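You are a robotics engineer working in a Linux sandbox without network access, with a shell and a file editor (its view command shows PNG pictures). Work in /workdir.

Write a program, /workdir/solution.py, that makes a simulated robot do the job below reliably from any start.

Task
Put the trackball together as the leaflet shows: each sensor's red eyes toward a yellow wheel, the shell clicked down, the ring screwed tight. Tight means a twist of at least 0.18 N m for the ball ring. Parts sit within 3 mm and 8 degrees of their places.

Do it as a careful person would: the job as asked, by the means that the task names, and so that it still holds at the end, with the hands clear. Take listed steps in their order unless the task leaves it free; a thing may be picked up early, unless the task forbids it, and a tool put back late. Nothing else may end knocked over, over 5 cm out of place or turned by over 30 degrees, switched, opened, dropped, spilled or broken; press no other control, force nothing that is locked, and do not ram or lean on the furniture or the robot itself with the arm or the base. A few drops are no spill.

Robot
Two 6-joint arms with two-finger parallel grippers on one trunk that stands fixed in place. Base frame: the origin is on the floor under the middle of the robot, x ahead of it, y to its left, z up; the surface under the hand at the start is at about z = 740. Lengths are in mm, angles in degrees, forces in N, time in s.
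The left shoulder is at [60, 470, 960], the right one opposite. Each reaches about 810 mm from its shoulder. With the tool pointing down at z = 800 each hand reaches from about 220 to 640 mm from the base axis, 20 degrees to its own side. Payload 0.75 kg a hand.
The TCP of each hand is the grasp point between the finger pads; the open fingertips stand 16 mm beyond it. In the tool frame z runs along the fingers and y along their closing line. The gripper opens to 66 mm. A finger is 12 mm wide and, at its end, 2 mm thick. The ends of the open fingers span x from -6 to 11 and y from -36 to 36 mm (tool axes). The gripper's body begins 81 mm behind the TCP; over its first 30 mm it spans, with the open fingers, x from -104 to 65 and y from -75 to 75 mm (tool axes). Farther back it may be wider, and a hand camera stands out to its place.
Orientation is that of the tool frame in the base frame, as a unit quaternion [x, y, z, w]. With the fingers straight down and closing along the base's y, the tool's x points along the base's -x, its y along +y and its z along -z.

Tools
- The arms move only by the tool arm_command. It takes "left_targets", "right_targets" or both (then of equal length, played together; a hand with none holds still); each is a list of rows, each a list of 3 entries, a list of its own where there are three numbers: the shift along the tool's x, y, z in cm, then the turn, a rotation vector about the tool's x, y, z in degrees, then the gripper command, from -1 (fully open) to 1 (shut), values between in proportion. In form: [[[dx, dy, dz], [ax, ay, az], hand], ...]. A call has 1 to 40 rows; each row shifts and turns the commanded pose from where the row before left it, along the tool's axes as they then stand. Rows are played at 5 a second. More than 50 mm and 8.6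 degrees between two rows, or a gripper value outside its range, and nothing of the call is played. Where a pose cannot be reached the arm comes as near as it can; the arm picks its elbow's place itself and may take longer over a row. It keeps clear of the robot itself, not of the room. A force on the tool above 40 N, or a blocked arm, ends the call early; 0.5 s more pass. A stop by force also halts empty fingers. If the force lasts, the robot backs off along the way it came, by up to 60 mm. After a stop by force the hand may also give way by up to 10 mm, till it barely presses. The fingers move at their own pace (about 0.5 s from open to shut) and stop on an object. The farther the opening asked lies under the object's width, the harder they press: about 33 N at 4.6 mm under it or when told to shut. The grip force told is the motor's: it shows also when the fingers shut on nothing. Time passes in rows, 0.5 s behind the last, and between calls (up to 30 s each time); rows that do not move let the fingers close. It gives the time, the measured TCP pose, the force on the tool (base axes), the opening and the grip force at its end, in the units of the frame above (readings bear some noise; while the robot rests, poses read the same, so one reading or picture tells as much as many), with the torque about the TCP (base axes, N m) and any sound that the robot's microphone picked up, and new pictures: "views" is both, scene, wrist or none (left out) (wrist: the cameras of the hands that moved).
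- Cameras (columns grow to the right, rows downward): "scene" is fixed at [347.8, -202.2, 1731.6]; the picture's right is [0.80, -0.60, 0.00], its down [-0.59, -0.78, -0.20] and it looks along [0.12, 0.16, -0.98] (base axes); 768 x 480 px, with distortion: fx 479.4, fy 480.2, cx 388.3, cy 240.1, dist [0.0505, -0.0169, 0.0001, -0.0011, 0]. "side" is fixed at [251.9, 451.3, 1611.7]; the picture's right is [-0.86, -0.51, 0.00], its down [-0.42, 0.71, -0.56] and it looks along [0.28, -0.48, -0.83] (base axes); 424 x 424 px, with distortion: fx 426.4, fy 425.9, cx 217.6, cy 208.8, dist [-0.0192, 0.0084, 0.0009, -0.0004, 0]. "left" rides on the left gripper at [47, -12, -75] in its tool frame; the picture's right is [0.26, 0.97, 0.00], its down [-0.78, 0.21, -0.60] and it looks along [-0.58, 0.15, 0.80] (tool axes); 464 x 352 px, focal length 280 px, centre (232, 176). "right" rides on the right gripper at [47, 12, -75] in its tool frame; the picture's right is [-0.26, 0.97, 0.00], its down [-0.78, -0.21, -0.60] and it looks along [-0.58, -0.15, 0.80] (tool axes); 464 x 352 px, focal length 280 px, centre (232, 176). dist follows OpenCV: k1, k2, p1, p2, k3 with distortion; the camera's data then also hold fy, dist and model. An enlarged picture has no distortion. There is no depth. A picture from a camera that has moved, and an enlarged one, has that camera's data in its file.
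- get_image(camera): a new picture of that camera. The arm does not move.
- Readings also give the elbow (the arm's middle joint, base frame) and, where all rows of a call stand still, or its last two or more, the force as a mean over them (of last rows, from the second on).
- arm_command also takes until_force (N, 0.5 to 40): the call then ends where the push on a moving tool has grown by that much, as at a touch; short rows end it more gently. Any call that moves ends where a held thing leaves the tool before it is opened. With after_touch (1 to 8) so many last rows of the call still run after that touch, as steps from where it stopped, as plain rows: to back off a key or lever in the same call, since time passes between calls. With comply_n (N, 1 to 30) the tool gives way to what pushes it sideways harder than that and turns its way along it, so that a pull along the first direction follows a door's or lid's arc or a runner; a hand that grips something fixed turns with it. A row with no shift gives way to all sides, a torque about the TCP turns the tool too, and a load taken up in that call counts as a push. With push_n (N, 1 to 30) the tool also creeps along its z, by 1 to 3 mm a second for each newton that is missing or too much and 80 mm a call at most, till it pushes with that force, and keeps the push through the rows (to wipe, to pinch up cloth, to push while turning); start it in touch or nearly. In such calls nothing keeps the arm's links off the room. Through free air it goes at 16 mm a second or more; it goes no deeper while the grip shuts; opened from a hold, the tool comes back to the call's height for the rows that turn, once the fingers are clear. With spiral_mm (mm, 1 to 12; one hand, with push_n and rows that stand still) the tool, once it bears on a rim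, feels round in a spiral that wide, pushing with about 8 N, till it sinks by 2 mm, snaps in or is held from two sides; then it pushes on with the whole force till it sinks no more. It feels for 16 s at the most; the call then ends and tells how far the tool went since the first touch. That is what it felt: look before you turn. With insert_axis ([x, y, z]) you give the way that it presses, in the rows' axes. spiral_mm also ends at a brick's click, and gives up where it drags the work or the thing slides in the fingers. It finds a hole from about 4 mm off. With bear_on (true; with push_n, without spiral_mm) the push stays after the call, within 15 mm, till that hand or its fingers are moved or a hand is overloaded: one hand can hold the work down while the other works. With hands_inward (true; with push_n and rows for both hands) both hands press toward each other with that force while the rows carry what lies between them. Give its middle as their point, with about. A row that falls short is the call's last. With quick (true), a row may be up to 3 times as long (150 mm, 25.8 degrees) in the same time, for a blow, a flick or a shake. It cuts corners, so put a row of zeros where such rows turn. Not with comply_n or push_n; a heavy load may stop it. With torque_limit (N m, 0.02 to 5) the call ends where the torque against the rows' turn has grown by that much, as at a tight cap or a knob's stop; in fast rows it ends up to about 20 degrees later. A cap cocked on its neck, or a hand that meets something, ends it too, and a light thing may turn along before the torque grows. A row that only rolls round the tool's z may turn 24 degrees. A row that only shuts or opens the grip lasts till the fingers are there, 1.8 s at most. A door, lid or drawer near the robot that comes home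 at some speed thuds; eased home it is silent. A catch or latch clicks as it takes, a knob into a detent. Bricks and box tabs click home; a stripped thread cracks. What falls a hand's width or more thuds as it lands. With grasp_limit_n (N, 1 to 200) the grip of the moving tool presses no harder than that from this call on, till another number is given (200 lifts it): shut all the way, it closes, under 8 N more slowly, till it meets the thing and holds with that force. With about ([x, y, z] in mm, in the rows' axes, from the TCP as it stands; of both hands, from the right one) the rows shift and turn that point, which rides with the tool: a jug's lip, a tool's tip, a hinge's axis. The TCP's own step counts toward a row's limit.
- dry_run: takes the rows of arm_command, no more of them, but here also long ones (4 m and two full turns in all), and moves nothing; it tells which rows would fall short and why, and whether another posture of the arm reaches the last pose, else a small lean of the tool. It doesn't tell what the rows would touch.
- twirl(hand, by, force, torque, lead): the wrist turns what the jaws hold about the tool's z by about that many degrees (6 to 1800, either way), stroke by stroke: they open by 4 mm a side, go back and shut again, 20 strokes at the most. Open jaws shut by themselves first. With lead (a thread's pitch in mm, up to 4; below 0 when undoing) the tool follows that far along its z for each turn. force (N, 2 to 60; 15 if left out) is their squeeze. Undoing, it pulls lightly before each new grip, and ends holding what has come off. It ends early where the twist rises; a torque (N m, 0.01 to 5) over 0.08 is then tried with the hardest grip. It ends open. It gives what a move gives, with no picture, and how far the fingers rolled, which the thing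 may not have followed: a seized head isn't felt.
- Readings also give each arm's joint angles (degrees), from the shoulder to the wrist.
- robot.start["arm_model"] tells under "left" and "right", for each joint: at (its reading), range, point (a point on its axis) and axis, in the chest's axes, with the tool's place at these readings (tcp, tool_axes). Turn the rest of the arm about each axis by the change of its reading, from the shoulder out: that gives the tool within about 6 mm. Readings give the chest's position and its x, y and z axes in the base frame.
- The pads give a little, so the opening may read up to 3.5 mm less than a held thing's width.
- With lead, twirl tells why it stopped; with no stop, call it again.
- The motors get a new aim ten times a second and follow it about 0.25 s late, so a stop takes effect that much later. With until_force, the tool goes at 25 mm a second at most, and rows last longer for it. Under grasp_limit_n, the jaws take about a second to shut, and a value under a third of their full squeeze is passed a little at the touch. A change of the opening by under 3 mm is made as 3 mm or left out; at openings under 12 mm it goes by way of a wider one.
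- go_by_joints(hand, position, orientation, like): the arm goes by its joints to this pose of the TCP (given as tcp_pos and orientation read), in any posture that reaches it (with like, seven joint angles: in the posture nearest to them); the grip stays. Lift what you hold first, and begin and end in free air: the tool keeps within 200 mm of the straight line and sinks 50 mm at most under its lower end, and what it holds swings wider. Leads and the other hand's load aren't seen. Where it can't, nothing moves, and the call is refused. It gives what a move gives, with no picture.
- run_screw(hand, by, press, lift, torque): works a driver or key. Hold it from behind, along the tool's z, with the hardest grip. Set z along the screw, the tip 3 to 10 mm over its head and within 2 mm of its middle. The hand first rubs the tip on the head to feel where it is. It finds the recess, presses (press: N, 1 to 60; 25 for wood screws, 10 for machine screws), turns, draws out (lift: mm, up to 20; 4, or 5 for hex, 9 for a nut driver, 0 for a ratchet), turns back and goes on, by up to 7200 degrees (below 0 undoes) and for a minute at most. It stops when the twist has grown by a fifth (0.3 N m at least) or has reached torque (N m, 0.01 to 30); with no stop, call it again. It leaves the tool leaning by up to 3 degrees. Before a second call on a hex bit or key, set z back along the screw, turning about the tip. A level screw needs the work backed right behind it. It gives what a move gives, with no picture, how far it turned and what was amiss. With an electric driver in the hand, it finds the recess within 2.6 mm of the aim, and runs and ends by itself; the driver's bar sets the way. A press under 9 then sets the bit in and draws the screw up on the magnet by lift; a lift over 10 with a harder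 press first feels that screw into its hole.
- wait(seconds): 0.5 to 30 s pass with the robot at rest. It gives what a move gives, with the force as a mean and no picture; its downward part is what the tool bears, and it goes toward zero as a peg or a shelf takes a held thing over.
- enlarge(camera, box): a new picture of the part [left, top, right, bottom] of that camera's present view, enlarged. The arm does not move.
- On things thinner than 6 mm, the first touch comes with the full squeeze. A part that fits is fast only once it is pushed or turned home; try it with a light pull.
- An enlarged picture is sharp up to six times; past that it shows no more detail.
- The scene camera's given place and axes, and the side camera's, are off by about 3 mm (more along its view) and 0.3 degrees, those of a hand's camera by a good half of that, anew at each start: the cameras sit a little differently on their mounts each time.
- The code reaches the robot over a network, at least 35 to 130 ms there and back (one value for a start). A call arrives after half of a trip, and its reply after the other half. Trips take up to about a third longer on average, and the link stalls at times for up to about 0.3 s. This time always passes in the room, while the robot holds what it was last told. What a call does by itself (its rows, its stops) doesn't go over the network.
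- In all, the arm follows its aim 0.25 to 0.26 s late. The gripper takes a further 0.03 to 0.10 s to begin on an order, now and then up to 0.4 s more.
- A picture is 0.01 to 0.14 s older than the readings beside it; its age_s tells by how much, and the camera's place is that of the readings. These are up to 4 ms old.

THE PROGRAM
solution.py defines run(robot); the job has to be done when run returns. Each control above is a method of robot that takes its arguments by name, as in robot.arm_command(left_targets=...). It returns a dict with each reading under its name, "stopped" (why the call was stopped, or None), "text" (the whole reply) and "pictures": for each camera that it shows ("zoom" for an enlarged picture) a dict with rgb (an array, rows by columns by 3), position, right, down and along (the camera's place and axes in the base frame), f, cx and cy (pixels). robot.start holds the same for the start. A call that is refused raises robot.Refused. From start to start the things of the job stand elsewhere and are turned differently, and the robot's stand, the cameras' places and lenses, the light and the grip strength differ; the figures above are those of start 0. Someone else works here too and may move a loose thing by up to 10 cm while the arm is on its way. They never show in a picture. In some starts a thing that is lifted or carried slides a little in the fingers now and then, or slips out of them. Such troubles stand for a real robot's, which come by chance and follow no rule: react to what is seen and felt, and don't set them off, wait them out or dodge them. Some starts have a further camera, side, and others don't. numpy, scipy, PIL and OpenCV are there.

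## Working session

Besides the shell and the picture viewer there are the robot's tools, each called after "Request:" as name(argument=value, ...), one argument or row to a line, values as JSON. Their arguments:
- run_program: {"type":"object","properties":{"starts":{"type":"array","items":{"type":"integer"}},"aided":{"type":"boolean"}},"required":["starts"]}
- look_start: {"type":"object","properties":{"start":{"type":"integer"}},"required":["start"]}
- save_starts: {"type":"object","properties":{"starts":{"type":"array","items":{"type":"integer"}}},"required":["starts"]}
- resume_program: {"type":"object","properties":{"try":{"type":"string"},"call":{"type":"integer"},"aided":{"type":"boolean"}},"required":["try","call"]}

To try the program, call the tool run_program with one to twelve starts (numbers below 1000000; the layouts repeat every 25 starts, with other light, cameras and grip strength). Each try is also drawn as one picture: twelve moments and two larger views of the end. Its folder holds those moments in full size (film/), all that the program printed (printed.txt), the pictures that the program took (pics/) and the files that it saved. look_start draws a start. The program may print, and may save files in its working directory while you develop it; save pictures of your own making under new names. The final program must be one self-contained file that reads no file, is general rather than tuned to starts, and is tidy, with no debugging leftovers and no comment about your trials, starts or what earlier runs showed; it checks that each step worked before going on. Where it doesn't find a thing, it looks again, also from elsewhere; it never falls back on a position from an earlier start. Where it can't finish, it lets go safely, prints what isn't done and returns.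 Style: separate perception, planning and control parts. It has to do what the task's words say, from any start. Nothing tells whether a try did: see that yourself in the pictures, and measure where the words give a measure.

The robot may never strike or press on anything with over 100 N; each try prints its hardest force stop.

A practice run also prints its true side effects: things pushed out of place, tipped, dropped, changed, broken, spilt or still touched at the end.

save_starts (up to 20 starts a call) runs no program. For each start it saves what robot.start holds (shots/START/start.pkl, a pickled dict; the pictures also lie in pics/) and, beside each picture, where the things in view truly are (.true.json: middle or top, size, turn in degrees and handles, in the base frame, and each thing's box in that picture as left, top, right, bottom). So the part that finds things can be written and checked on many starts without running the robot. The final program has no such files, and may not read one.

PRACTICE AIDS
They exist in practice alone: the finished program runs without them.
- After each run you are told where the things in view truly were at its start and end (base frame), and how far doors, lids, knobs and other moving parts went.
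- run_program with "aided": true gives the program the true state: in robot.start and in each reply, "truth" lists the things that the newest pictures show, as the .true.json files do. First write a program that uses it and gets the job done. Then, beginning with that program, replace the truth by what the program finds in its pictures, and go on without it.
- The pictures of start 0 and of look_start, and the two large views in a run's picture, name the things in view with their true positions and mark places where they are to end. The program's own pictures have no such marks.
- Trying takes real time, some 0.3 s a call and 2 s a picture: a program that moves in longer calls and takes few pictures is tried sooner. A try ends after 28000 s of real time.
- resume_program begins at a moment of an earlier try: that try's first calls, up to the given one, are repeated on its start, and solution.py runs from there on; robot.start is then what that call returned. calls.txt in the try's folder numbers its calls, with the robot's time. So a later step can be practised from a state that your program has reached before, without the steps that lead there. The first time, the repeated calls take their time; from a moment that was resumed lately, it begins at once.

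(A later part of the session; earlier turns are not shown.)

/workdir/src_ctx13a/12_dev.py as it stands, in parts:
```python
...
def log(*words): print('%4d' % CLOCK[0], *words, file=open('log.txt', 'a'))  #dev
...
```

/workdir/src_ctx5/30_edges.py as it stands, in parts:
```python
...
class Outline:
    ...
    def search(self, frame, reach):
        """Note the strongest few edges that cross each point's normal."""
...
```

```bash
cd /workdir && python - <<'E'
import re,glob,numpy as np
R=[]
for f in sorted(glob.glob('runs/049*/log.txt')+glob.glob('runs/05*/log.txt')):
    z=None
    for l in open(f):
        m=re.search(r'down \((\S+) (\S+) (\S+)',l)
        if m: z=float(m.group(3))
        m=re.search(r'gave way (\S+) (\S+)',l)
        if m: R.append((z+float(m.group(1)),z,float(m.group(1)),float(m.group(2)),f[5:17]))
R.sort(reverse=True); print(len(R))
for r in R[:16]: print(np.round(r[:4],1),r[4])
E
sed -n '/pick ring/,$p' runs/054_start254/log.txt | grep -v " try \| roll " | cut -c1-150; grep -B14 "does not come" runs/054_start232/log.txt | cut -c1-60,200-260
```

```text
57
[6.2 2.1 4.1 1.5] 053_start219
[ 3.8 -0.6  4.4  2.7] 053_start219
[ 3.2 -0.9  4.1  2.7] 054_start238
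[ 2.9 -1.   3.9  3. ] 054_start233
[2.4 1.2 1.3 4.2] 053_start19/
[2.2 0.7 1.5 7.7] 050_start169
[2.2 0.3 1.9 1.6] 054_start238
[ 1.9 -0.1  2.   2.3] 053_start44/
[1.9 0.6 1.3 4.2] 054_start241
[1.4 0.5 0.9 4.8] 050_start141
[1.2 0.  1.2 4.8] 050_start139
[1.2 0.1 1.1 5.1] 054_start229
[1.2 0.1 1.1 5.7] 050_start157
[ 1.1 -0.3  1.4  6.3] 050_start140
[1.  0.2 0.7 3.4] 053_start19/
[1.  0.2 0.7 0.2] 050_start137
 553 pick ring right [495.9 -366.5 750.7 | -3.2 21.5 yaw -1.0] cost 10 w 53.2 66 prog 1 tilt 22
 556   see#81 ring r6 s0.90 l0.97 /1 n206 (-0.28 1.71 -0.84 | 0.1 0.1 0.9)
 561    settled 2 (-0.75 -0.29 -0.09 | 0.1 -0.1 0.3)
 562       sink (-2.46 0.95 -5.62 | 0.1 -0.1 0.1) lag -0.2 [0.9 0.4 1.5]
 564       sink (-0.30 1.68 -0.19 | -0.3 0.0 0.1) lag -2.1 [-2.8 -0.2  3.3]
 564    at (-0.30 1.68 -0.19 | -0.3 0.0 0.1)
 565    width 52.2
 568    lifted [1.92 0.06 1.72] [ 0.6 -0.4 -5. ]
 568   see#82 ring r5 s0.91 l0.83 /1 n207 (-0.39 -0.17 0.12 | -0.4 0.5 0.3)
 568 seat ring right
 577   see#83 shell r12 s0.91 l0.95 /2 n141 (0.38 3.77 1.43 | 0.3 -0.1 0.6)
 577    base [285.0 32.8 740.2 | 0.1 0.1 yaw -102.0] [ 1.97 -0.51  0.72 -4.34 -0.95 -5.15]
 579   see#84 shell r12 s0.92 l0.96 /1 n124 (-0.22 0.12 -0.09 | 0.2 -0.0 -0.1)
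 579    base [284.8 33.3 740.1 | 0.1 0.2 yaw -102.2] [ 1.96 -0.51  0.72 -4.21 -0.99 -5.17]
 579   see#85 ring r5 s0.83 l0.89 /1 n188 (-0.63 0.17 -5.69 | 0.6 -1.0 3.7)
 579    stance 1 (0.00 0.00 0.00 | -0.0 -0.0 180.0)
 585    settled 3 (0.22 0.17 -0.17 | -0.0 -0.1 0.1)
 587       sink (0.73 0.19 -3.58 | -0.1 0.2 0.0) lag -1.6 [-2.9 -7.2  2.3]
 588       sink (0.59 0.02 -3.48 | -0.1 0.2 0.0) lag 1.9 [1.2 2.1 7.5]
 590       sink (0.49 0.04 -3.48 | -0.1 0.2 0.0) lag 5.4 [-1.6 -3.  10.3]
 591       sink (0.33 -0.04 -3.30 | -0.0 0.1 0.0) lag 8.7 [-2.5 -4.3 13.7]
 591    down (0.31 0.01 0.30 | -0.2 0.1 180.0)
 596   see#86 shell r12 s0.79 l0.83 /1 n167 (0.02 -0.26 0.17 | -0.1 0.1 -0.1)
 596    base [284.5 33.2 740.1 | -0.0 0.0 yaw -102.3] [ 1.95 -0.5   0.73 -4.21 -0.98 -5.17]
 596   see#87 ring r4 s0.84 l0.91 /1 n199 (-0.02 -0.23 0.40 | -0.2 -0.2 -0.7)
 605   see#88 shell r12 s1.00 l0.98 /1 n100 (1.75 1.10 0.24 | -0.1 0.0 0.1)
 605    base [285.3 31.0 740.0 | -0.0 -0.0 yaw -102.1] [ 1.96 -0.47  0.74 -4.26 -0.98 -5.17]
 605   see#89 ring r4 s0.86 l0.88 /1 n203 (-0.31 -0.33 1.44 | -0.4 -0.0 -0.5)
 605   see#90 ring r12 s0.87 l0.88 /5 n192 (-0.29 -0.35 1.47 | -0.2 -0.5 -118.0)
 605 Setback: the ring is not on the neck.
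 614 survey scene shell(282 35 748;-102)3.2 leaflet(704 50 740;-87)1.9 roller h(516 171 739;-90)1.7 shell ho(517 -253 739;-83)7.4 ring(554 -321 746;17
 614 survey side shell(282 35 748;-102)3.2 leaflet(704 50 740;-87)1.9 roller h(516 171 739;-90)1.7 shell ho(517 -253 739;-83)7.4 ring(554 -321 746;17)
 630   see#91 shell r30 s0.86 l0.87 /6 n220 (4.66 3.95 -0.28 | -0.0 0.2 0.3)
 630    base [281.6 31.4 740.0 | -0.1 -0.0 yaw -102.4] [ 2.33 -0.33  0.42 -4.32 -0.64 -4.51]
 630   see#92 ring r4 s0.83 l0.90 /1 n207 (0.22 -0.46 0.59 | -0.4 -0.1 0.4)
 639   see#93 shell r12 s1.00 l0.98 /1 n98 (-1.19 0.77 -0.16 | -0.1 -0.1 0.0)
 639    base [282.9 32.5 740.0 | 0.0 -0.0 yaw -102.4] [ 2.34 -0.35  0.42 -4.38 -0.68 -4.5 ]
 639   see#94 ring r4 s0.86 l0.89 /1 n206 (-0.41 -0.26 0.50 | -0.2 -0.0 -0.0)
 649    settled 2 (-0.78 0.29 1.63 | -0.2 -0.2 0.0)
 651       sink (-1.15 0.28 -2.87 | -0.2 -0.2 -0.0) lag 0.5 [-3.7 -7.8  1.2]
 652       sink (0.11 0.37 -1.79 | -0.0 0.1 -0.1) lag 2.3 [0.3 1.  2.3]
 653       sink (-0.60 0.28 0.61 | -0.0 0.1 0.1) lag 1.7 [1.3 2.2 1.8]
 655 stroke 0 idle 0.10 height 38.5 width 52.2
 689   see#95 shell r12 s0.98 l0.98 /1 n147 (1.63 -1.45 0.06 | -0.0 0.1 -0.1)
 689    base [281.3 31.0 740.0 | -0.0 -0.0 yaw -102.5] [ 2.34 -0.34  0.42 -4.44 -0.65 -4.49]
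 689   see#96 ring r4 s0.88 l0.89 /1 n210 (-0.28 -0.05 -1.24 | -0.1 0.4 0.0)
 703    settled 4 (-0.50 -0.39 -0.60 | 0.1 0.0 -0.0)
 705       sink (-0.40 -0.38 -4.80 | 0.1 -0.1 0.1) lag 0.2 [-1.  -2.   2.4]
 706       sink (0.06 -0.54 -2.04 | 0.2 0.3 0.0) lag 1.4 [-0.2  0.3  2.4]
 707       sink (-1.01 -0.22 2.59 | 0.1 -0.1 0.1) lag -1.1 [-2.4 -3.   1.8]
 709 stroke 1 idle 0.10 height 36.8 width 52.2
 738   see#97 shell r12 s1.00 l0.98 /2 n95 (-1.43 1.39 0.15 | 0.0 -0.1 -0.1)
 738    base [283.1 32.3 740.0 | 0.0 -0.0 yaw -102.6] [ 2.34 -0.33  0.42 -4.44 -0.71 -4.49]
 738   see#98 ring r4 s0.84 l0.88 /1 n204 (0.14 -0.32 -2.47 | -0.5 -0.3 -0.9)
 212    width 15.8
 212 Setback: the grip on the encoder roller failed.
 221 survey scene shell(483 -200 748;153)4.1 base(284 28 739)1.9 encoder (586 236 756;90)1.7 encoder (597 195 756;-90)0.4
 233   see#19 base r30 s0.84 l0.97 /3 n377 (-1.93 2.09 -0.49
 233    base [285.6 27.5 740.0 | 0.0 -0.0 yaw -101.6] [ 0.73
 244   see#20 roller holder r16 s0.76 l0.99 /2 n342 (5.18 1.
 244   see#21 encoder roller r18 s0.95 l0.73 /5 n405 (-0.76 
 244 pick encoder roller left [586.6 234.8 760.5 | -7.4 -0.1
 249   see#22 encoder roller r6 s0.90 l0.66 /2 n406 (-0.60 0
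 252       try [ 0.07 -0.94  2.4 ] q [ 21.03  56.27  52.27  0.11] [-5.4  2.4  4.1]
 253       try [2.27 0.24 2.17] q [ 20.71  56.53  51.84   9.1] [ 7.6 -2.8  6.2]
 255       try [-0.42  0.57  2.06] q [ 20.85  56.25  52.39  0.07] [ 2.4 -0.5  5.7]
 257       try [1.26 0.12 1.99] q [ 20.83  56.46  52.     9.6] [ 8.2 -2.9  6.6]
 259       try [0.52 0.21 2.16] q [ 20.81  56.31  52.27   9.2] [ 7. -1.  9.]
 259 Setback: the left hand does not come to rest at its pla
```

```bash
cd /workdir && ls && wc -l src/* && diff -rq src src_ctx13a; cat src/70_job.py
```

```text
__pycache__
an1.py
an2.py
an3.py
an4.py
an5.py
an6.py
an_sink.py
baseP.pkl
big.py
build.py
cache_sv.py
ckpt_a.pkl
ckpt_b.pkl
ckpt_c.pkl
ckpt_d.pkl
ckpt_e.pkl
cp.py
cs.pkl
cs.py
cs2.py
cs3.pkl
cs3.py
dev.py
devlib.py
dn.py
dn2.py
ds.pkl
ds.py
e1.py
e2.py
e3.py
e4.py
ed.py
exp10.py
exp11.py
exp2.py
exp3.py
exp4.py
exp5.py
exp6.py
exp7.py
exp8.py
exp9.py
exp_ctl.py
exp_ik.py
exp_sink.py
fb3.py
fb4.py
fitbase.py
fitbase2.py
fitfinger.py
fitfinger0.py
fitparts.py
fitparts2.py
found.pkl
fr.py
fr2.py
fr3.py
front.pkl
fs.py
ih.pkl
ih.py
ih2.py
ih3.py
ih4.py
ih5.py
ih6.py
ih7.py
ih8.py
ih9.py
kin0.py
lab.py
lint.py
mk.py
mont.py
ortho.py
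picks.pkl
pics
r4b.pkl
r5.pkl
r5b.pkl
r5c.pkl
rb.py
rl.py
rs.py
runs
sensor_looks.pkl
sh.py
shots
showlog.py
sl.py
solution.py
solution_041.py
solution_046.py
solution_047.py
solution_048.py
solution_050.py
solution_051_final.py
src
src_ctx10a
src_ctx10b
src_ctx11a
src_ctx11b
src_ctx12a
src_ctx13a
src_ctx4
src_ctx5
src_ctx6
src_ctx7
src_ctx9a
st.py
st2.py
start0
sv.py
t1.py
t2.py
t3.py
tb.py
td.py
td2.py
tidy1.py
tj.py
tj2.py
tj3.py
tl.py
tm.py
tp.py
tp2.py
tp3.py
tp4.py
tp5.py
truths.py
ts.pkl
ts.py
ts2.py
ts3.py
ts4.py
ts5.py
v
vm.py
vs.py
     9 src/00_head.py
   168 src/10_geometry.py
    12 src/12_dev.py
   165 src/20_shapes.py
   311 src/30_edges.py
    82 src/34_survey.py
   142 src/35_detect.py
    93 src/36_handcam.py
   111 src/38_bench.py
    87 src/40_chain.py
    33 src/45_room.py
   190 src/50_grips.py
    78 src/52_lanes.py
   318 src/60_arm.py
   507 src/70_job.py
  2306 total
# ----------------------------------------------------------------------------- control: the job

MOST_STEPS, MOST_SETBACKS = 120, 25
TRIAL_OFFSETS = [(0, 0), (0, 0), (0.9, 0), (-0.9, 0), (0, 0.9), (0, -0.9)]
OUTLOOKS = [(400, 120), (400, 320), (250, 220)]
STROKE = 160.0
TWIST = 0.28
MOST_SETBACKS = 7  #dev


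def attempt(step, *arguments):
    """Run a step; returns whether it went without a setback."""
    try:
        step(*arguments)
    except Setback as setback:
        print(f"Setback: {setback}.")
        log(f"Setback: {setback}.")  #dev
        return False
    return True


class Job:
    """Does whatever the state of the bench calls for next, and looks afresh after every setback."""

    def __init__(self, robot):
        self.robot, self.bench = robot, Bench()
        self.arms = [Arm(robot, "left"), Arm(robot, "right")]
        self.working = self.arms[0]
        self.bound_for = None
        self.failed_grips = []

    def run(self):
        setbacks, sure = 0, False
        for _ in range(MOST_STEPS):
            sure = (sure or attempt(self.regroup)) and attempt(self.advance)
            setbacks += not sure
            if self.bench.tight or setbacks >= MOST_SETBACKS:
                break

    def advance(self):
        bench = self.bench
        seat = bench.empty[0] if bench.empty else None
        loaded = next((arm for arm in self.arms if arm.load), None)
        covering_shells = [shell for shell in bench.loose(SHELL) if bench.covers_base(shell)]
        if loaded and (self.bound_for is None or self.bound_for is not seat):
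            self.put_by(loaded)
        elif covering_shells:
            self.fetch(covering_shells, None)
        elif not bench.shell.filled and np.linalg.norm((bench.neck - WORK_SPOT)[:2]) > 45:
            self.drag_base()
        elif loaded:
            self.seat_load(loaded, seat)
        elif seat is None:
            self.tighten()
        elif seat.doubtful:
            self.check_seat(seat)
        elif seat is bench.shell and not bench.inspected:
            self.inspect()
        elif bench.loose(seat.shape):
            self.fetch(bench.loose(seat.shape), seat)
        else:
            self.search_base(seat)

    # --- getting clear and looking

    def regroup(self):
        """Get both arms out of the way and see where everything is."""
        for arm in self.arms:
            if not arm.calibrated and not arm.load and arm.hand[2, 3] > TRANSIT:
                arm.calibrated = calibrate_mount(arm)
            self.withdraw(arm)
            arm.doubt_errors()
        if self.bound_for is self.bench.shell:
            self.bound_for = None
        self.survey()

    def withdraw(self, arm):
        if arm.load and not arm.handling.holds(arm.opening):
            arm.load = None
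        if not arm.load and arm.asked == 0:
            arm.let_go(min(arm.opening + 10, FULL_OPENING))
        arm.go_home()

    def engage(self, arm):
        """Make room for this arm to work."""
        if arm is not self.working:
            self.working.park()
            self.working = arm

    @property
    def held(self):
        return [arm.load for arm in self.arms if arm.load]

    def survey(self):
        """Find the things with the fixed cameras, and the base with the hands' if these don't show it."""
        bench, sightings = self.bench, []
        for camera, most_trust in (("scene", np.inf), ("side", 0.85)):
            wanted = bench.lacking(sightings, self.held) if sightings else KINDS
            if wanted and camera in self.robot.start["pictures"]:
                views = table_views(self.robot, camera, View(self.robot.start["pictures"][camera]))
                found = things_on(Map(views))
                sightings += [(min(trust, most_trust), thing) for trust, thing in found if thing.shape in wanted]
                log('survey', camera, ' '.join('%s(%.0f %.0f %.0f;%.0f)%.1f' % (name_of(t.shape)[:8], *t.place, heading(t.frame[:3, 0]), c) for c, t in sightings))  #dev
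        bench.renew(sightings, self.held)
        if bench.base is None:
            self.search_table(BASE)

    def search_table(self, shape):
        """Seek a thing from several places high over the table with the hands' cameras."""
        for arm in [arm for arm in self.arms if not arm.load]:
            self.engage(arm)
            for x, y in OUTLOOKS:
                arm.asked = FULL_OPENING
                arm.travel(pose((x, arm.sign * y, TABLE + 250), DOWN))
                whole = View(self.robot.start["pictures"][arm.side], arm.hand @ arm.mount)
                chart = Map(table_views(self.robot, arm.side, whole), own_fingers(arm))
                sightings = [(trust, thing) for trust, thing in things_on(chart) if thing.shape is shape]
                log('survey', arm.side, ' '.join('%s(%.0f %.0f %.0f;%.0f)%.1f' % (name_of(t.shape)[:8], *t.place, heading(t.frame[:3, 0]), c) for c, t in sightings))  #dev
                if any(trust >= 1 for trust, _ in sightings):
                    self.bench.renew(sightings, self.held)
                    return
        self.bench.missed = []
        raise Setback(f"no {KINDS[shape].name} is to be seen")

    def in_sight(self, arm, *without):
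        """All that may hide something from the hand's camera."""
        return own_fingers(arm) + ([arm.carried.body] if arm.load else []) + self.bench.bodies(*without)

    def see_base(self, arm):
        """Find the base, or the shell on it, with the hand's camera, and learn the arm's errors by it."""
        bench, seen = self.bench, None
        shape, offset = (SHELL, SHELL_SEAT) if bench.shell.filled else (BASE, np.eye(4))
        mark, others = Thing(shape, bench.base.frame @ offset), self.in_sight(arm, bench.base, bench.shell)
        if arm.oriented:
            seen = locate(view_of(arm, mark, 6), shape, rough_guesses(mark), others, 12)
        if seen is None:
            guesses = [level(mark.frame) @ lie for lie in turned(either_way(4, 8, 12, 16))]
            seen = locate(view_of(arm, mark, 25), shape, guesses, others, 30, swing=not arm.oriented)
        if seen is None:
            raise Setback("the base is not where it was")
        known = level(seen if arm.oriented else mark.frame)
        known[2, 3] = TABLE + offset[2, 3]
        doubt = (99, 99, 0.6, 0.25, 0.25, 99) if arm.oriented else (4, 4, 0.6, 0.25, 0.25, 0.6)
        bench.base.frame, arm.oriented = arm.learn_errors(seen, known, doubt) @ inv(offset), True
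        log('   base', fmt(bench.base.frame), arm.zero_error)  #dev

    def see_holder(self, arm, part):
        """Learn the arm's errors by the holder that the part lies on or near, if any."""
        for holder in [thing for shape in HOLDERS for thing in self.bench.loose(shape)]:
            if holder.shape.clearance(apply(inv(holder.frame), [part.place]))[0] < 40:
                view, others = view_of(arm, holder, 10), self.in_sight(arm, holder)
                seen = locate(view, holder.shape, [holder.frame], others, 16, swing=True, least_count=200)
                if seen is not None:
                    known = flat(*holder.place[:2], TABLE, heading(holder.frame[:3, 0]))
                    holder.frame = arm.learn_errors(seen, known, (2, 2, 0.8, 0.4, 0.4, 1.0))

    def see_part(self, arm, part, first):
        if first and part.shape is not SHELL:
            self.see_holder(arm, part)
        guesses, radius = (rough_guesses(part), 18) if first else ([part.frame], 6)
        seen = locate(view_of(arm, part, radius + 4), part.shape, guesses, self.in_sight(arm, part), radius)
        if seen is None or self.bench.is_fitted(part.shape, seen):
            self.bench.missed.append(part)
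            raise Setback(f"the {KINDS[part.shape].name} is not where it was")
        part.frame = self.rested(arm, part.shape, seen)

    def rested(self, arm, shape, seen):
        """Mend a pose that lies too low by the arm's errors and by the distance, which bare steel shows poorly."""
        if self.bench.sunk(shape, seen) > 1.0:
            known = shifted(seen, Z * self.bench.sunk(shape, seen))
            seen = arm.learn_errors(seen, known, (99, 99, 4.0 if shape is IDLER else 1.5, 99, 99, 99))
            sight = (seen - arm.hand @ arm.mount)[:3, 3]
            log('   rested', self.bench.sunk(shape, seen), fmt(known))  #dev
            seen = shifted(seen, sight * self.bench.sunk(shape, seen) / sight[2])
        return seen

    def see_load(self, arm):
        """Find how the load sits in the fingers; if it isn't seen, it is taken to sit as before."""
        shape, others = arm.load.shape, own_fingers(arm) + self.bench.bodies()
        searches = [((0,), 5), (either_way(10, 20, 30), 12)]
        if shape is SENSOR:
            searches = [(range(-30, 31, 2), 5), (range(-60, 61, 3), 12)]
        for swivels, radius in searches:
            guesses = [arm.hand @ swivel(-6 * Z, Y * degrees) @ arm.load.frame for degrees in sorted(swivels, key=abs)]
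            seen = locate(view_of(arm, arm.carried, radius + 3), shape, guesses, others, radius)
            if seen is not None:
                arm.load.frame = inv(arm.hand) @ seen
                return

    def gave_way(self, arm):
        """Whether the load has slid or swivelled in the fingers since it was last seen."""
        before = arm.load.frame
        self.see_load(arm)
        distance, twist = gap(before, arm.load.frame)
        log('   gave way', distance, twist)  #dev
        return distance > 4.5 or twist > 15

    def see_seat(self, arm, seat):
        """Where the part that belongs in a seat is, if it is seen in or near it."""
        part, others = self.bench.part_in(seat), self.in_sight(arm, seat)
        view = view_of(arm, part, 10)
        seen = locate(view, seat.shape, [part.frame], others, 4, least_score=0.6)
        if seen is None or not self.bench.is_seated(seat, seen):
            seen = locate(view, seat.shape, rough_guesses(part), others, 12)
        return seen

    def look_over_base(self, arm, hand=None):
        self.engage(arm)
        arm.asked = arm.asked if arm.load else FULL_OPENING
        arm.travel(pose(self.bench.neck + (-10, 0, 75), DOWN) if hand is None else hand)
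        self.see_base(arm)

    def check_seat(self, seat):
        """Look at a seat from where its part shows best."""
        arm, part = self.working, self.bench.part_in(seat)
        glimpse = plan_glimpse(arm, part)
        self.look_over_base(arm, glimpse and shifted(part.frame @ glimpse.offset, 35 * Z))
        self.bench.account_for(seat, self.see_seat(arm, seat))

    def search_base(self, seat):
        """Seek a part that is nowhere on the table in its seat, then anywhere on the base, then on the table again."""
        bench, arm = self.bench, self.working
        self.check_seat(seat)
        for spin in (0, 70, -70):
            if seat.filled or bench.loose(seat.shape):
                return
            self.look_over_base(arm, pose(bench.neck + 90 * Z, turn(Z * spin) @ DOWN))
            seen = find_on(view_of(arm, bench.base, 15), seat.shape, bench.base, self.in_sight(arm))
            if seen is not None:
                bench.account_for(seat, seen)
                return
        self.search_table(seat.shape)

    def inspect(self):
        """Check, before the shell hides them, that all inner parts are still in their seats."""
        bench, arm = self.bench, self.working
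        self.look_over_base(arm)
        for seat in bench.inner:
            seen = self.see_seat(arm, seat)
            seat.filled = seen is not None and bench.is_seated(seat, seen)
            seat.doubtful = not seat.filled
        bench.inspected = True

    # --- taking and putting

    def take(self, pick, look, replan):
        """Approach a thing, looking at it on the way, and close the fingers on it; returns the grip that was used."""
        arm, thing = pick.arm, pick.thing
        self.engage(arm)
        hand, arm.asked = thing.frame @ pick.offset, pick.opening
        arm.travel(above(hand, max(40, TABLE + 60 - hand[2, 3])))
        look(True)
        now = arm.hand
        pick = replan(lambda hand: self.dislike(hand) + 0.15 * gap(now, hand)[1])
        if pick is None:
            self.failed_grips.append(hand)
            raise Setback(f"there is no room to take the {KINDS[thing.shape].name}")
        log('pick', name_of(thing.shape), arm.side, fmt(thing.frame), 'cost %.0f' % pick.cost, 'w', pick.handling.width, pick.opening, 'prog', pick.progress, 'tilt %.0f' % angle((thing.frame @ pick.offset)[:3, 2], -Z))  #dev
        arm.asked = pick.opening
        arm.travel(above(thing.frame @ pick.offset, pick.handling.clear + 8))
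        look(False)
        hand = thing.frame @ pick.offset
        if arm.enclose(hand, pick.handling.clear, 1.0 if thing.shape is SENSOR else 3.5):
            log('   at', rel(hand, arm.hand))  #dev
            arm.grip(0)
        log('   width', arm.opening)  #dev
        if arm.asked > 0 or not pick.handling.holds(arm.opening):
            self.failed_grips.append(hand)
            raise Setback(f"the grip on the {KINDS[thing.shape].name} failed")
        return pick

    def dislike(self, hand):
        gaps = [gap(hand, failed) for failed in self.failed_grips]
        return sum(40.0 for distance, twist in gaps if distance < 12 and twist < 15)

    def drag_base(self):
        """Slide the base to where both arms reach all of it from straight above."""
        bench, lane = self.bench, plan_lane(self.bench)
        free_arms = [arm for arm in self.arms if not arm.load]
        if in_the_way(bench, lane) and len(free_arms) == 2:
            self.fetch(in_the_way(bench, lane), None)
            return
        pick = cheapest(plan_drag(arm, bench, lane, self.dislike) for arm in free_arms)
        if pick is None:
            raise Setback("the base is out of reach")
        arm = pick.arm
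        pick = self.take(pick, lambda first: self.see_base(arm), lambda dislike: plan_drag(arm, bench, lane, dislike))
        start = arm.hand
        arm.haul([shifted(start, shift) for shift in lane[:int(pick.progress * (len(lane) - 1)) + 1]], 5.0)
        bench.base.frame = shifted(bench.base.frame, (arm.hand - start)[:3, 3] * [1, 1, 0])
        arm.let_go(pick.opening)
        arm.back_off(35, 4.0)
        self.see_base(arm)

    def fetch(self, parts, seat):
        """Pick up the handiest of these parts, for a seat or (with no seat) to put it aside."""
        bench = self.bench
        pick = cheapest(plan_fetch(arm, part, bench, seat, self.dislike) for arm in self.arms for part in parts)
        pick = pick or cheapest(plan_glimpse(arm, part) for arm in self.arms for part in parts)
        if pick is None:
            raise Setback(f"the {KINDS[parts[0].shape].name} is out of reach")
        arm, part = pick.arm, pick.thing
        if seat is bench.shell:
            self.sight_for_shell(arm, pick.grip)
        elif not arm.oriented and not bench.covers_base(part):
            self.look_over_base(arm)
        pick = self.take(pick, lambda first: self.see_part(arm, part, first),
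                         lambda dislike: plan_fetch(arm, part, bench, seat, dislike))
        bench.things.remove(part)
        arm.load, arm.handling = Thing(part.shape, inv(pick.grip)), pick.handling
        self.bound_for = seat if pick.progress else None
        self.draw_out(arm)
        self.see_load(arm)

    def draw_out(self, arm):
        """Lift the load straight up. If it takes its holder along, the arm is weighed down, and both are set back."""
        start = arm.hand
        lifted = arm.reachable(shifted(start, 32 * Z))
        for tries in range(3):
            arm.follow(arm.line(arm.hand, lifted, 3.5))
            log('   lifted', (arm.hand - lifted)[:3, 3], arm.force)  #dev
            burden = lifted[2, 3] - arm.hand[2, 3] - arm.force[2]
            if burden < (10 if arm.load.shape is SENSOR else 17) + 0.5 * tries:
                return
            arm.follow(arm.line(arm.hand, shifted(start, 8 * Z), 3.5))
            if arm.sink(start) < 3.0:
                break
        name, arm.load = KINDS[arm.load.shape].name, None
        raise Setback(f"the {name} does not come free")

    def sight_for_shell(self, arm, grip):
        """See the base from where the hand will put the shell on it; the shell will hide it then."""
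        self.engage(arm)
        for height in (50, 20):
            arm.travel(shifted(self.bench.part_in(self.bench.shell).frame @ grip, Z * height))
            self.see_base(arm)

    def stance_at(self, arm, seat, keenness):
        bench = self.bench
        stance = plan_seating(arm, bench.part_in(seat), inv(arm.load.frame), bench.bodies(), keenness=keenness)
        if stance is None:
            self.bound_for = None
            raise Setback(f"the {KINDS[seat.shape].name} cannot be seated as it is held")
        return stance

    def see_bearer(self, arm, seat):
        if seat.holder:
            self.see_holder(arm, self.bench.part_in(seat))
        elif seat is not self.bench.shell:
            self.see_base(arm)

    def insert(self, arm, seat):
        """Lower the load into a seat, trying a little to each side if it is held up; returns the opening to let go."""
        handling = HANDLINGS[seat.shape]
        self.engage(arm)
        arm.travel(shifted(self.stance_at(arm, seat, 0.02).hand, Z * 36))
        self.see_bearer(arm, seat)
        for offset in TRIAL_OFFSETS:
            arm.travel(shifted(self.stance_at(arm, seat, 0.3).hand, Z * (handling.entry + 5)))
            self.see_bearer(arm, seat)
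            self.see_load(arm)
            stance = self.stance_at(arm, seat, 0.3)
            hand = shifted(stance.hand, self.bench.part_in(seat).frame[:3, :2] @ offset)
            log('   stance %.0f' % stance.cost, rel(self.bench.part_in(seat).frame, stance.hand @ arm.load.frame))  #dev
            arm.settle(shifted(hand, Z * handling.entry), 0.5)
            arm.sounds = ""
            arm.sink(shifted(hand, -Z * (0 if any(handling.drops) else 3)))
            log('   down', rel(self.bench.part_in(seat).frame, arm.carried.frame))  #dev
            if arm.hand[2, 3] - hand[2, 3] < 3.2 and not (seat.shape is SENSOR and self.gave_way(arm)):
                return stance.opening
        self.bench.inspected = False
        raise Setback(f"the {KINDS[seat.shape].name} does not go into its seat")

    def seat_load(self, arm, seat):
        bench = self.bench
        log('seat', name_of(seat.shape), arm.side)  #dev
        bench.inspected = bench.inspected and seat not in bench.inner
        opening = self.insert(arm, seat)
        if seat is bench.shell:
            self.press_shell(arm)
        seat.doubtful = not seat.filled
        arm.let_go(opening)
        arm.back_off(25, 3.0)
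        self.see_base(arm)
        if seat.doubtful:
            seen = self.see_seat(arm, seat)
            if seen is None:
                raise Setback(f"the {KINDS[seat.shape].name} is not seen in its seat")
            bench.account_for(seat, seen)

    def press_shell(self, arm):
        """Press harder and harder until the shell is heard to snap in."""
        hand = arm.hand
        try:
            for force in range(6, 23, 2):
                if "snap" not in arm.sounds:
                    arm.lean(hand, -force * Z, 2)
                    log('      press', force, rel(hand, arm.hand), arm.force)  #dev
        finally:
            if "snap" in arm.sounds:
                self.bench.shell.filled, arm.load = True, None
        if "snap" not in arm.sounds:
            self.bench.inspected = False
            arm.relax()
            raise Setback("the shell does not snap in")

    def put_by(self, arm):
        """Put the load where it can be taken anew: a sensor into a free stand, anything else on the table."""
        stand = arm.load.shape is SENSOR and plan_stand(arm, self.bench)
        if not stand:
            self.lay_down(arm)
            return
        log('stand', fmt(self.bench.part_in(stand).frame))  #dev
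        opening = self.insert(arm, stand)
        self.bench.things.append(self.bench.part_in(stand))
        arm.let_go(opening)
        arm.back_off(25, 3.0)

    def lay_down(self, arm):
        """Put the load on a free spot of the table."""
        self.engage(arm)
        stance = plan_laying_down(arm, self.bench)
        if stance is None:
            raise Setback("there is no room to put a part down")
        log('lay down', name_of(arm.load.shape), fmt(stance.hand))  #dev
        arm.travel(shifted(stance.hand, Z * 14))
        arm.sink(shifted(stance.hand, -Z * 12))
        laid = arm.carried
        self.bench.things.append(Thing(laid.shape, shifted(laid.frame, Z * self.bench.sunk(*laid.body))))
        arm.let_go(stance.opening)
        arm.back_off(25, 4.0)

    # --- screwing the ring

    def tighten(self):
        """Turn the ring, stroke by stroke, until the wrist feels the twist that is asked for with some to spare."""
        bench = self.bench
        over_neck = pose(bench.neck + 42 * Z, DOWN)
        arm = min(self.arms, key=lambda arm: np.linalg.norm(arm.chain.wrist(over_neck)) - 60 * (arm is self.working))
        self.look_over_base(arm)
        height = self.ring_height(arm)
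        for _ in range(5):
            arm.roll(-STROKE - 6 - arm.rolled, 24)
            idle = arm.idle_twist()
            grip = plan_screw_grip(arm, bench, height + 4)
            arm.settle(shifted(grip, 8 * Z), 0.8)
            if arm.sink(grip) < 3.0:
                arm.grip(0)
            log('stroke', _, 'idle %.2f' % idle, 'height %.1f' % height, 'width', arm.opening)  #dev
            if not HANDLINGS[RING].holds(arm.opening):
                raise Setback("the grip on the ring failed")
            tight = self.screw(arm, idle + TWIST)
            arm.let_go(FULL_OPENING)
            arm.glide(shifted(arm.hand, 22 * Z), 4.0)
            self.see_base(arm)
            height = self.ring_height(arm)
            if tight and height < RING_SEAT[2, 3] - RING_TRAVEL + 1.3:
                bench.tight = True
                return
        raise Setback("the ring does not get tight")

    def ring_height(self, arm):
        """How high the ring sits on the neck."""
        bench, seen = self.bench, self.see_seat(arm, self.bench.ring)
        if seen is None or not bench.is_seated(bench.ring, seen):
            bench.ring.filled, bench.ring.doubtful = False, True
            raise Setback("the ring is not on the neck")
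        return (inv(bench.base.frame) @ seen)[2, 3]

    def screw(self, arm, twist):
        """One stroke, in steps that get shorter as the twist rises; returns whether it was reached."""
        arm.lean(arm.hand, -4 * Z)
        step, arm.sounds = 1.5, ""
        while arm.rolled < STROKE - 10 and arm.twist < twist:
            step = np.clip((twist - arm.twist) / 0.02, 2, min(2 * step, 14))
            arm.roll(step, 7)
            log('      roll %.1f j6 %.1f twist %.2f' % (step, arm.rolled, arm.twist), arm.force)  #dev
            if "pop" in arm.sounds:
                arm.sounds = ""
                self.press_shell(arm)
                return False
        return arm.twist >= twist

    # --- the end

    def leave(self):
        """Put down whatever is held and get both hands clear."""
        for arm in sorted(self.arms, key=lambda arm: arm is not self.working):
            attempt(self.withdraw, arm)
            for put in (self.put_by, self.lay_down):
                if arm.load:
                    attempt(put, arm)
            attempt(arm.park)

    def report(self):
        undone = [f"the {KINDS[seat.shape].name} is not fitted" for seat in self.bench.empty]
        undone += [] if self.bench.tight else ["the ring is not tight"]
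        print("Not done: " + "; ".join(undone) + "." if undone else "The trackball is assembled.")


def run(robot):
    job = Job(robot)
    try:
        job.run()
    finally:
        job.leave()
        job.report()
```

```bash
cd /workdir && cat src/38_bench.py
```

```text
# ----------------------------------------------------------------------------- perception: what is known of the bench

class Seat:
    """A part's place in the base or, if one is given, in a holder."""

    def __init__(self, shape, frame, holder=None):
        self.shape, self.frame, self.holder = shape, frame, holder
        self.filled = self.doubtful = False

    def holds(self, frame):
        """Whether a part with this pose in the base's frame sits in the seat."""
        miss = inv(self.frame) @ frame
        lean = angle(miss[:3, 2], Z)
        if self.shape is RING:
            return np.linalg.norm(miss[:2, 3]) < 1.6 and -RING_TRAVEL - 1.5 < miss[2, 3] < 1.3 and lean < 4
        way_round = np.sign(miss[0, 0]) if self.shape is IDLER else 1
        askew = 0.0 if self.shape is BALL else angle(miss[:3, 0] * way_round, X)
        return np.linalg.norm(miss[:3, 3]) < 2.7 and askew < 6 and (self.shape is not SENSOR or lean < 6)


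class Bench:
    """The base with its seats in the leaflet's order, the other things, and those that a close look has missed."""

    def __init__(self):
        self.base, self.things, self.missed = None, [], []
        self.inspected = self.tight = False
        self.inner = [Seat(ENCODER, frame) for frame in ENCODER_SEATS] + [Seat(IDLER, IDLER_SEAT)]
        self.inner += [Seat(SENSOR, frame) for frame in SENSOR_SEATS]
        self.shell, self.ball, self.ring = Seat(SHELL, SHELL_SEAT), Seat(BALL, BALL_SEAT), Seat(RING, RING_SEAT)
        self.seats = self.inner + [self.shell, self.ball, self.ring]

    @property
    def empty(self):
        return [seat for seat in self.seats if not seat.filled]

    @property
    def neck(self):
        return apply(self.base.frame, (0, NECK, 0))

    def part_in(self, seat):
        return Thing(seat.shape, (seat.holder or self.base).frame @ seat.frame)

    def free_stands(self):
        """The places in the roller holder where a sensor could stand, either way round."""
        stands = [Seat(SENSOR, frame @ spin, holder)
                  for holder in self.loose(ROLLER_HOLDER) for frame in SENSOR_STANDS for spin in turned((0, 180))]
        return [stand for stand in stands if not any(is_same(self.part_in(stand), thing) for thing in self.things)]

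    def loose(self, shape):
        return [thing for thing in self.things if thing.shape is shape]

    def bodies(self, *without):
        """All that stands on the table, less the given things and the parts in the given seats."""
        things = [thing for thing in (*self.things, self.base) if thing not in without]
        return [thing.body for thing in things + [self.part_in(s) for s in self.seats if s.filled and s not in without]]

    def is_seated(self, seat, frame):
        return seat.holds(inv(self.base.frame) @ frame)

    def is_fitted(self, shape, frame):
        """Whether a part that is seen at this pose is one of those in their seats."""
        return any(seat.filled and seat.shape is shape and gap(self.part_in(seat).frame, frame)[0] < 8
                   for seat in self.seats)

    def account_for(self, seat, frame):
        """Note a part that is seen at this pose (None: not at all) as being in the seat, or else as loose."""
        seat.filled, seat.doubtful = frame is not None and self.is_seated(seat, frame), False
        if frame is not None and not seat.filled:
            self.things.append(Thing(seat.shape, frame))

    def sunk(self, shape, frame):
        """How far a part with this pose would reach into the table or a holder's plate."""
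        corners = apply(frame, shape.corners)
        floor = np.minimum(support(self.things, corners, 3.0), support(self.things, [frame[:3, 3]], 3.0))
        return max(0.0, (floor - corners[:, 2]).max())

    def covers_base(self, thing):
        return self.base is not None and np.linalg.norm((thing.place - self.base.place)[:2]) < 70

    @property
    def mark(self):
        """The shape by which the base is known from above."""
        return SHELL if self.shell.filled else BASE

    def spare(self, shape, held):
        """How many things of a kind should be in sight on the table."""
        used = [seat.shape for seat in self.seats if seat.filled] + [thing.shape for thing in held]
        used += [BASE] * self.shell.filled
        return 1 if shape is self.mark else KINDS[shape].count - used.count(shape)

    def lacking(self, sightings, held):
        """The kinds of parts of which too few have been seen for sure."""
        sure = [thing.shape for trust, thing in sightings if trust >= 1]
        sure += [BASE for trust, thing in sightings if trust >= 1 and thing.shape is SHELL and self.covers_base(thing)]
        return {shape for shape in KINDS if shape not in FIXTURES and sure.count(shape) < self.spare(shape, held)}

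    def renew(self, sightings, held):
        """Take over the sure sightings, and as many of the others and of the things known before as are lacking."""
        known = self.things + ([self.part_in(self.shell) if self.shell.filled else self.base] if self.base else [])
        rated = [(trust * 0.3 ** sum(is_same(thing, missed) for missed in self.missed), thing)
                 for trust, thing in sightings + [(0.9, thing) for thing in known]]
        found = []
        for trust, thing in sorted(rated, key=lambda sighting: -sighting[0]):
            alike = [other for other in found if other.shape is thing.shape]
            most = KINDS[thing.shape].count if trust >= 1 else self.spare(thing.shape, held)
            if trust >= LEAST_TRUST and len(alike) < most and not any(is_same(thing, other) for other in alike):
                found.append(thing)
        mark = next((thing for thing in found if thing.shape is self.mark), None)
        if mark is not None:
            self.base = Thing(BASE, flat(*mark.place[:2], TABLE, heading(mark.frame[:3, 0])))
        self.things = [thing for thing in found if thing is not mark]
```

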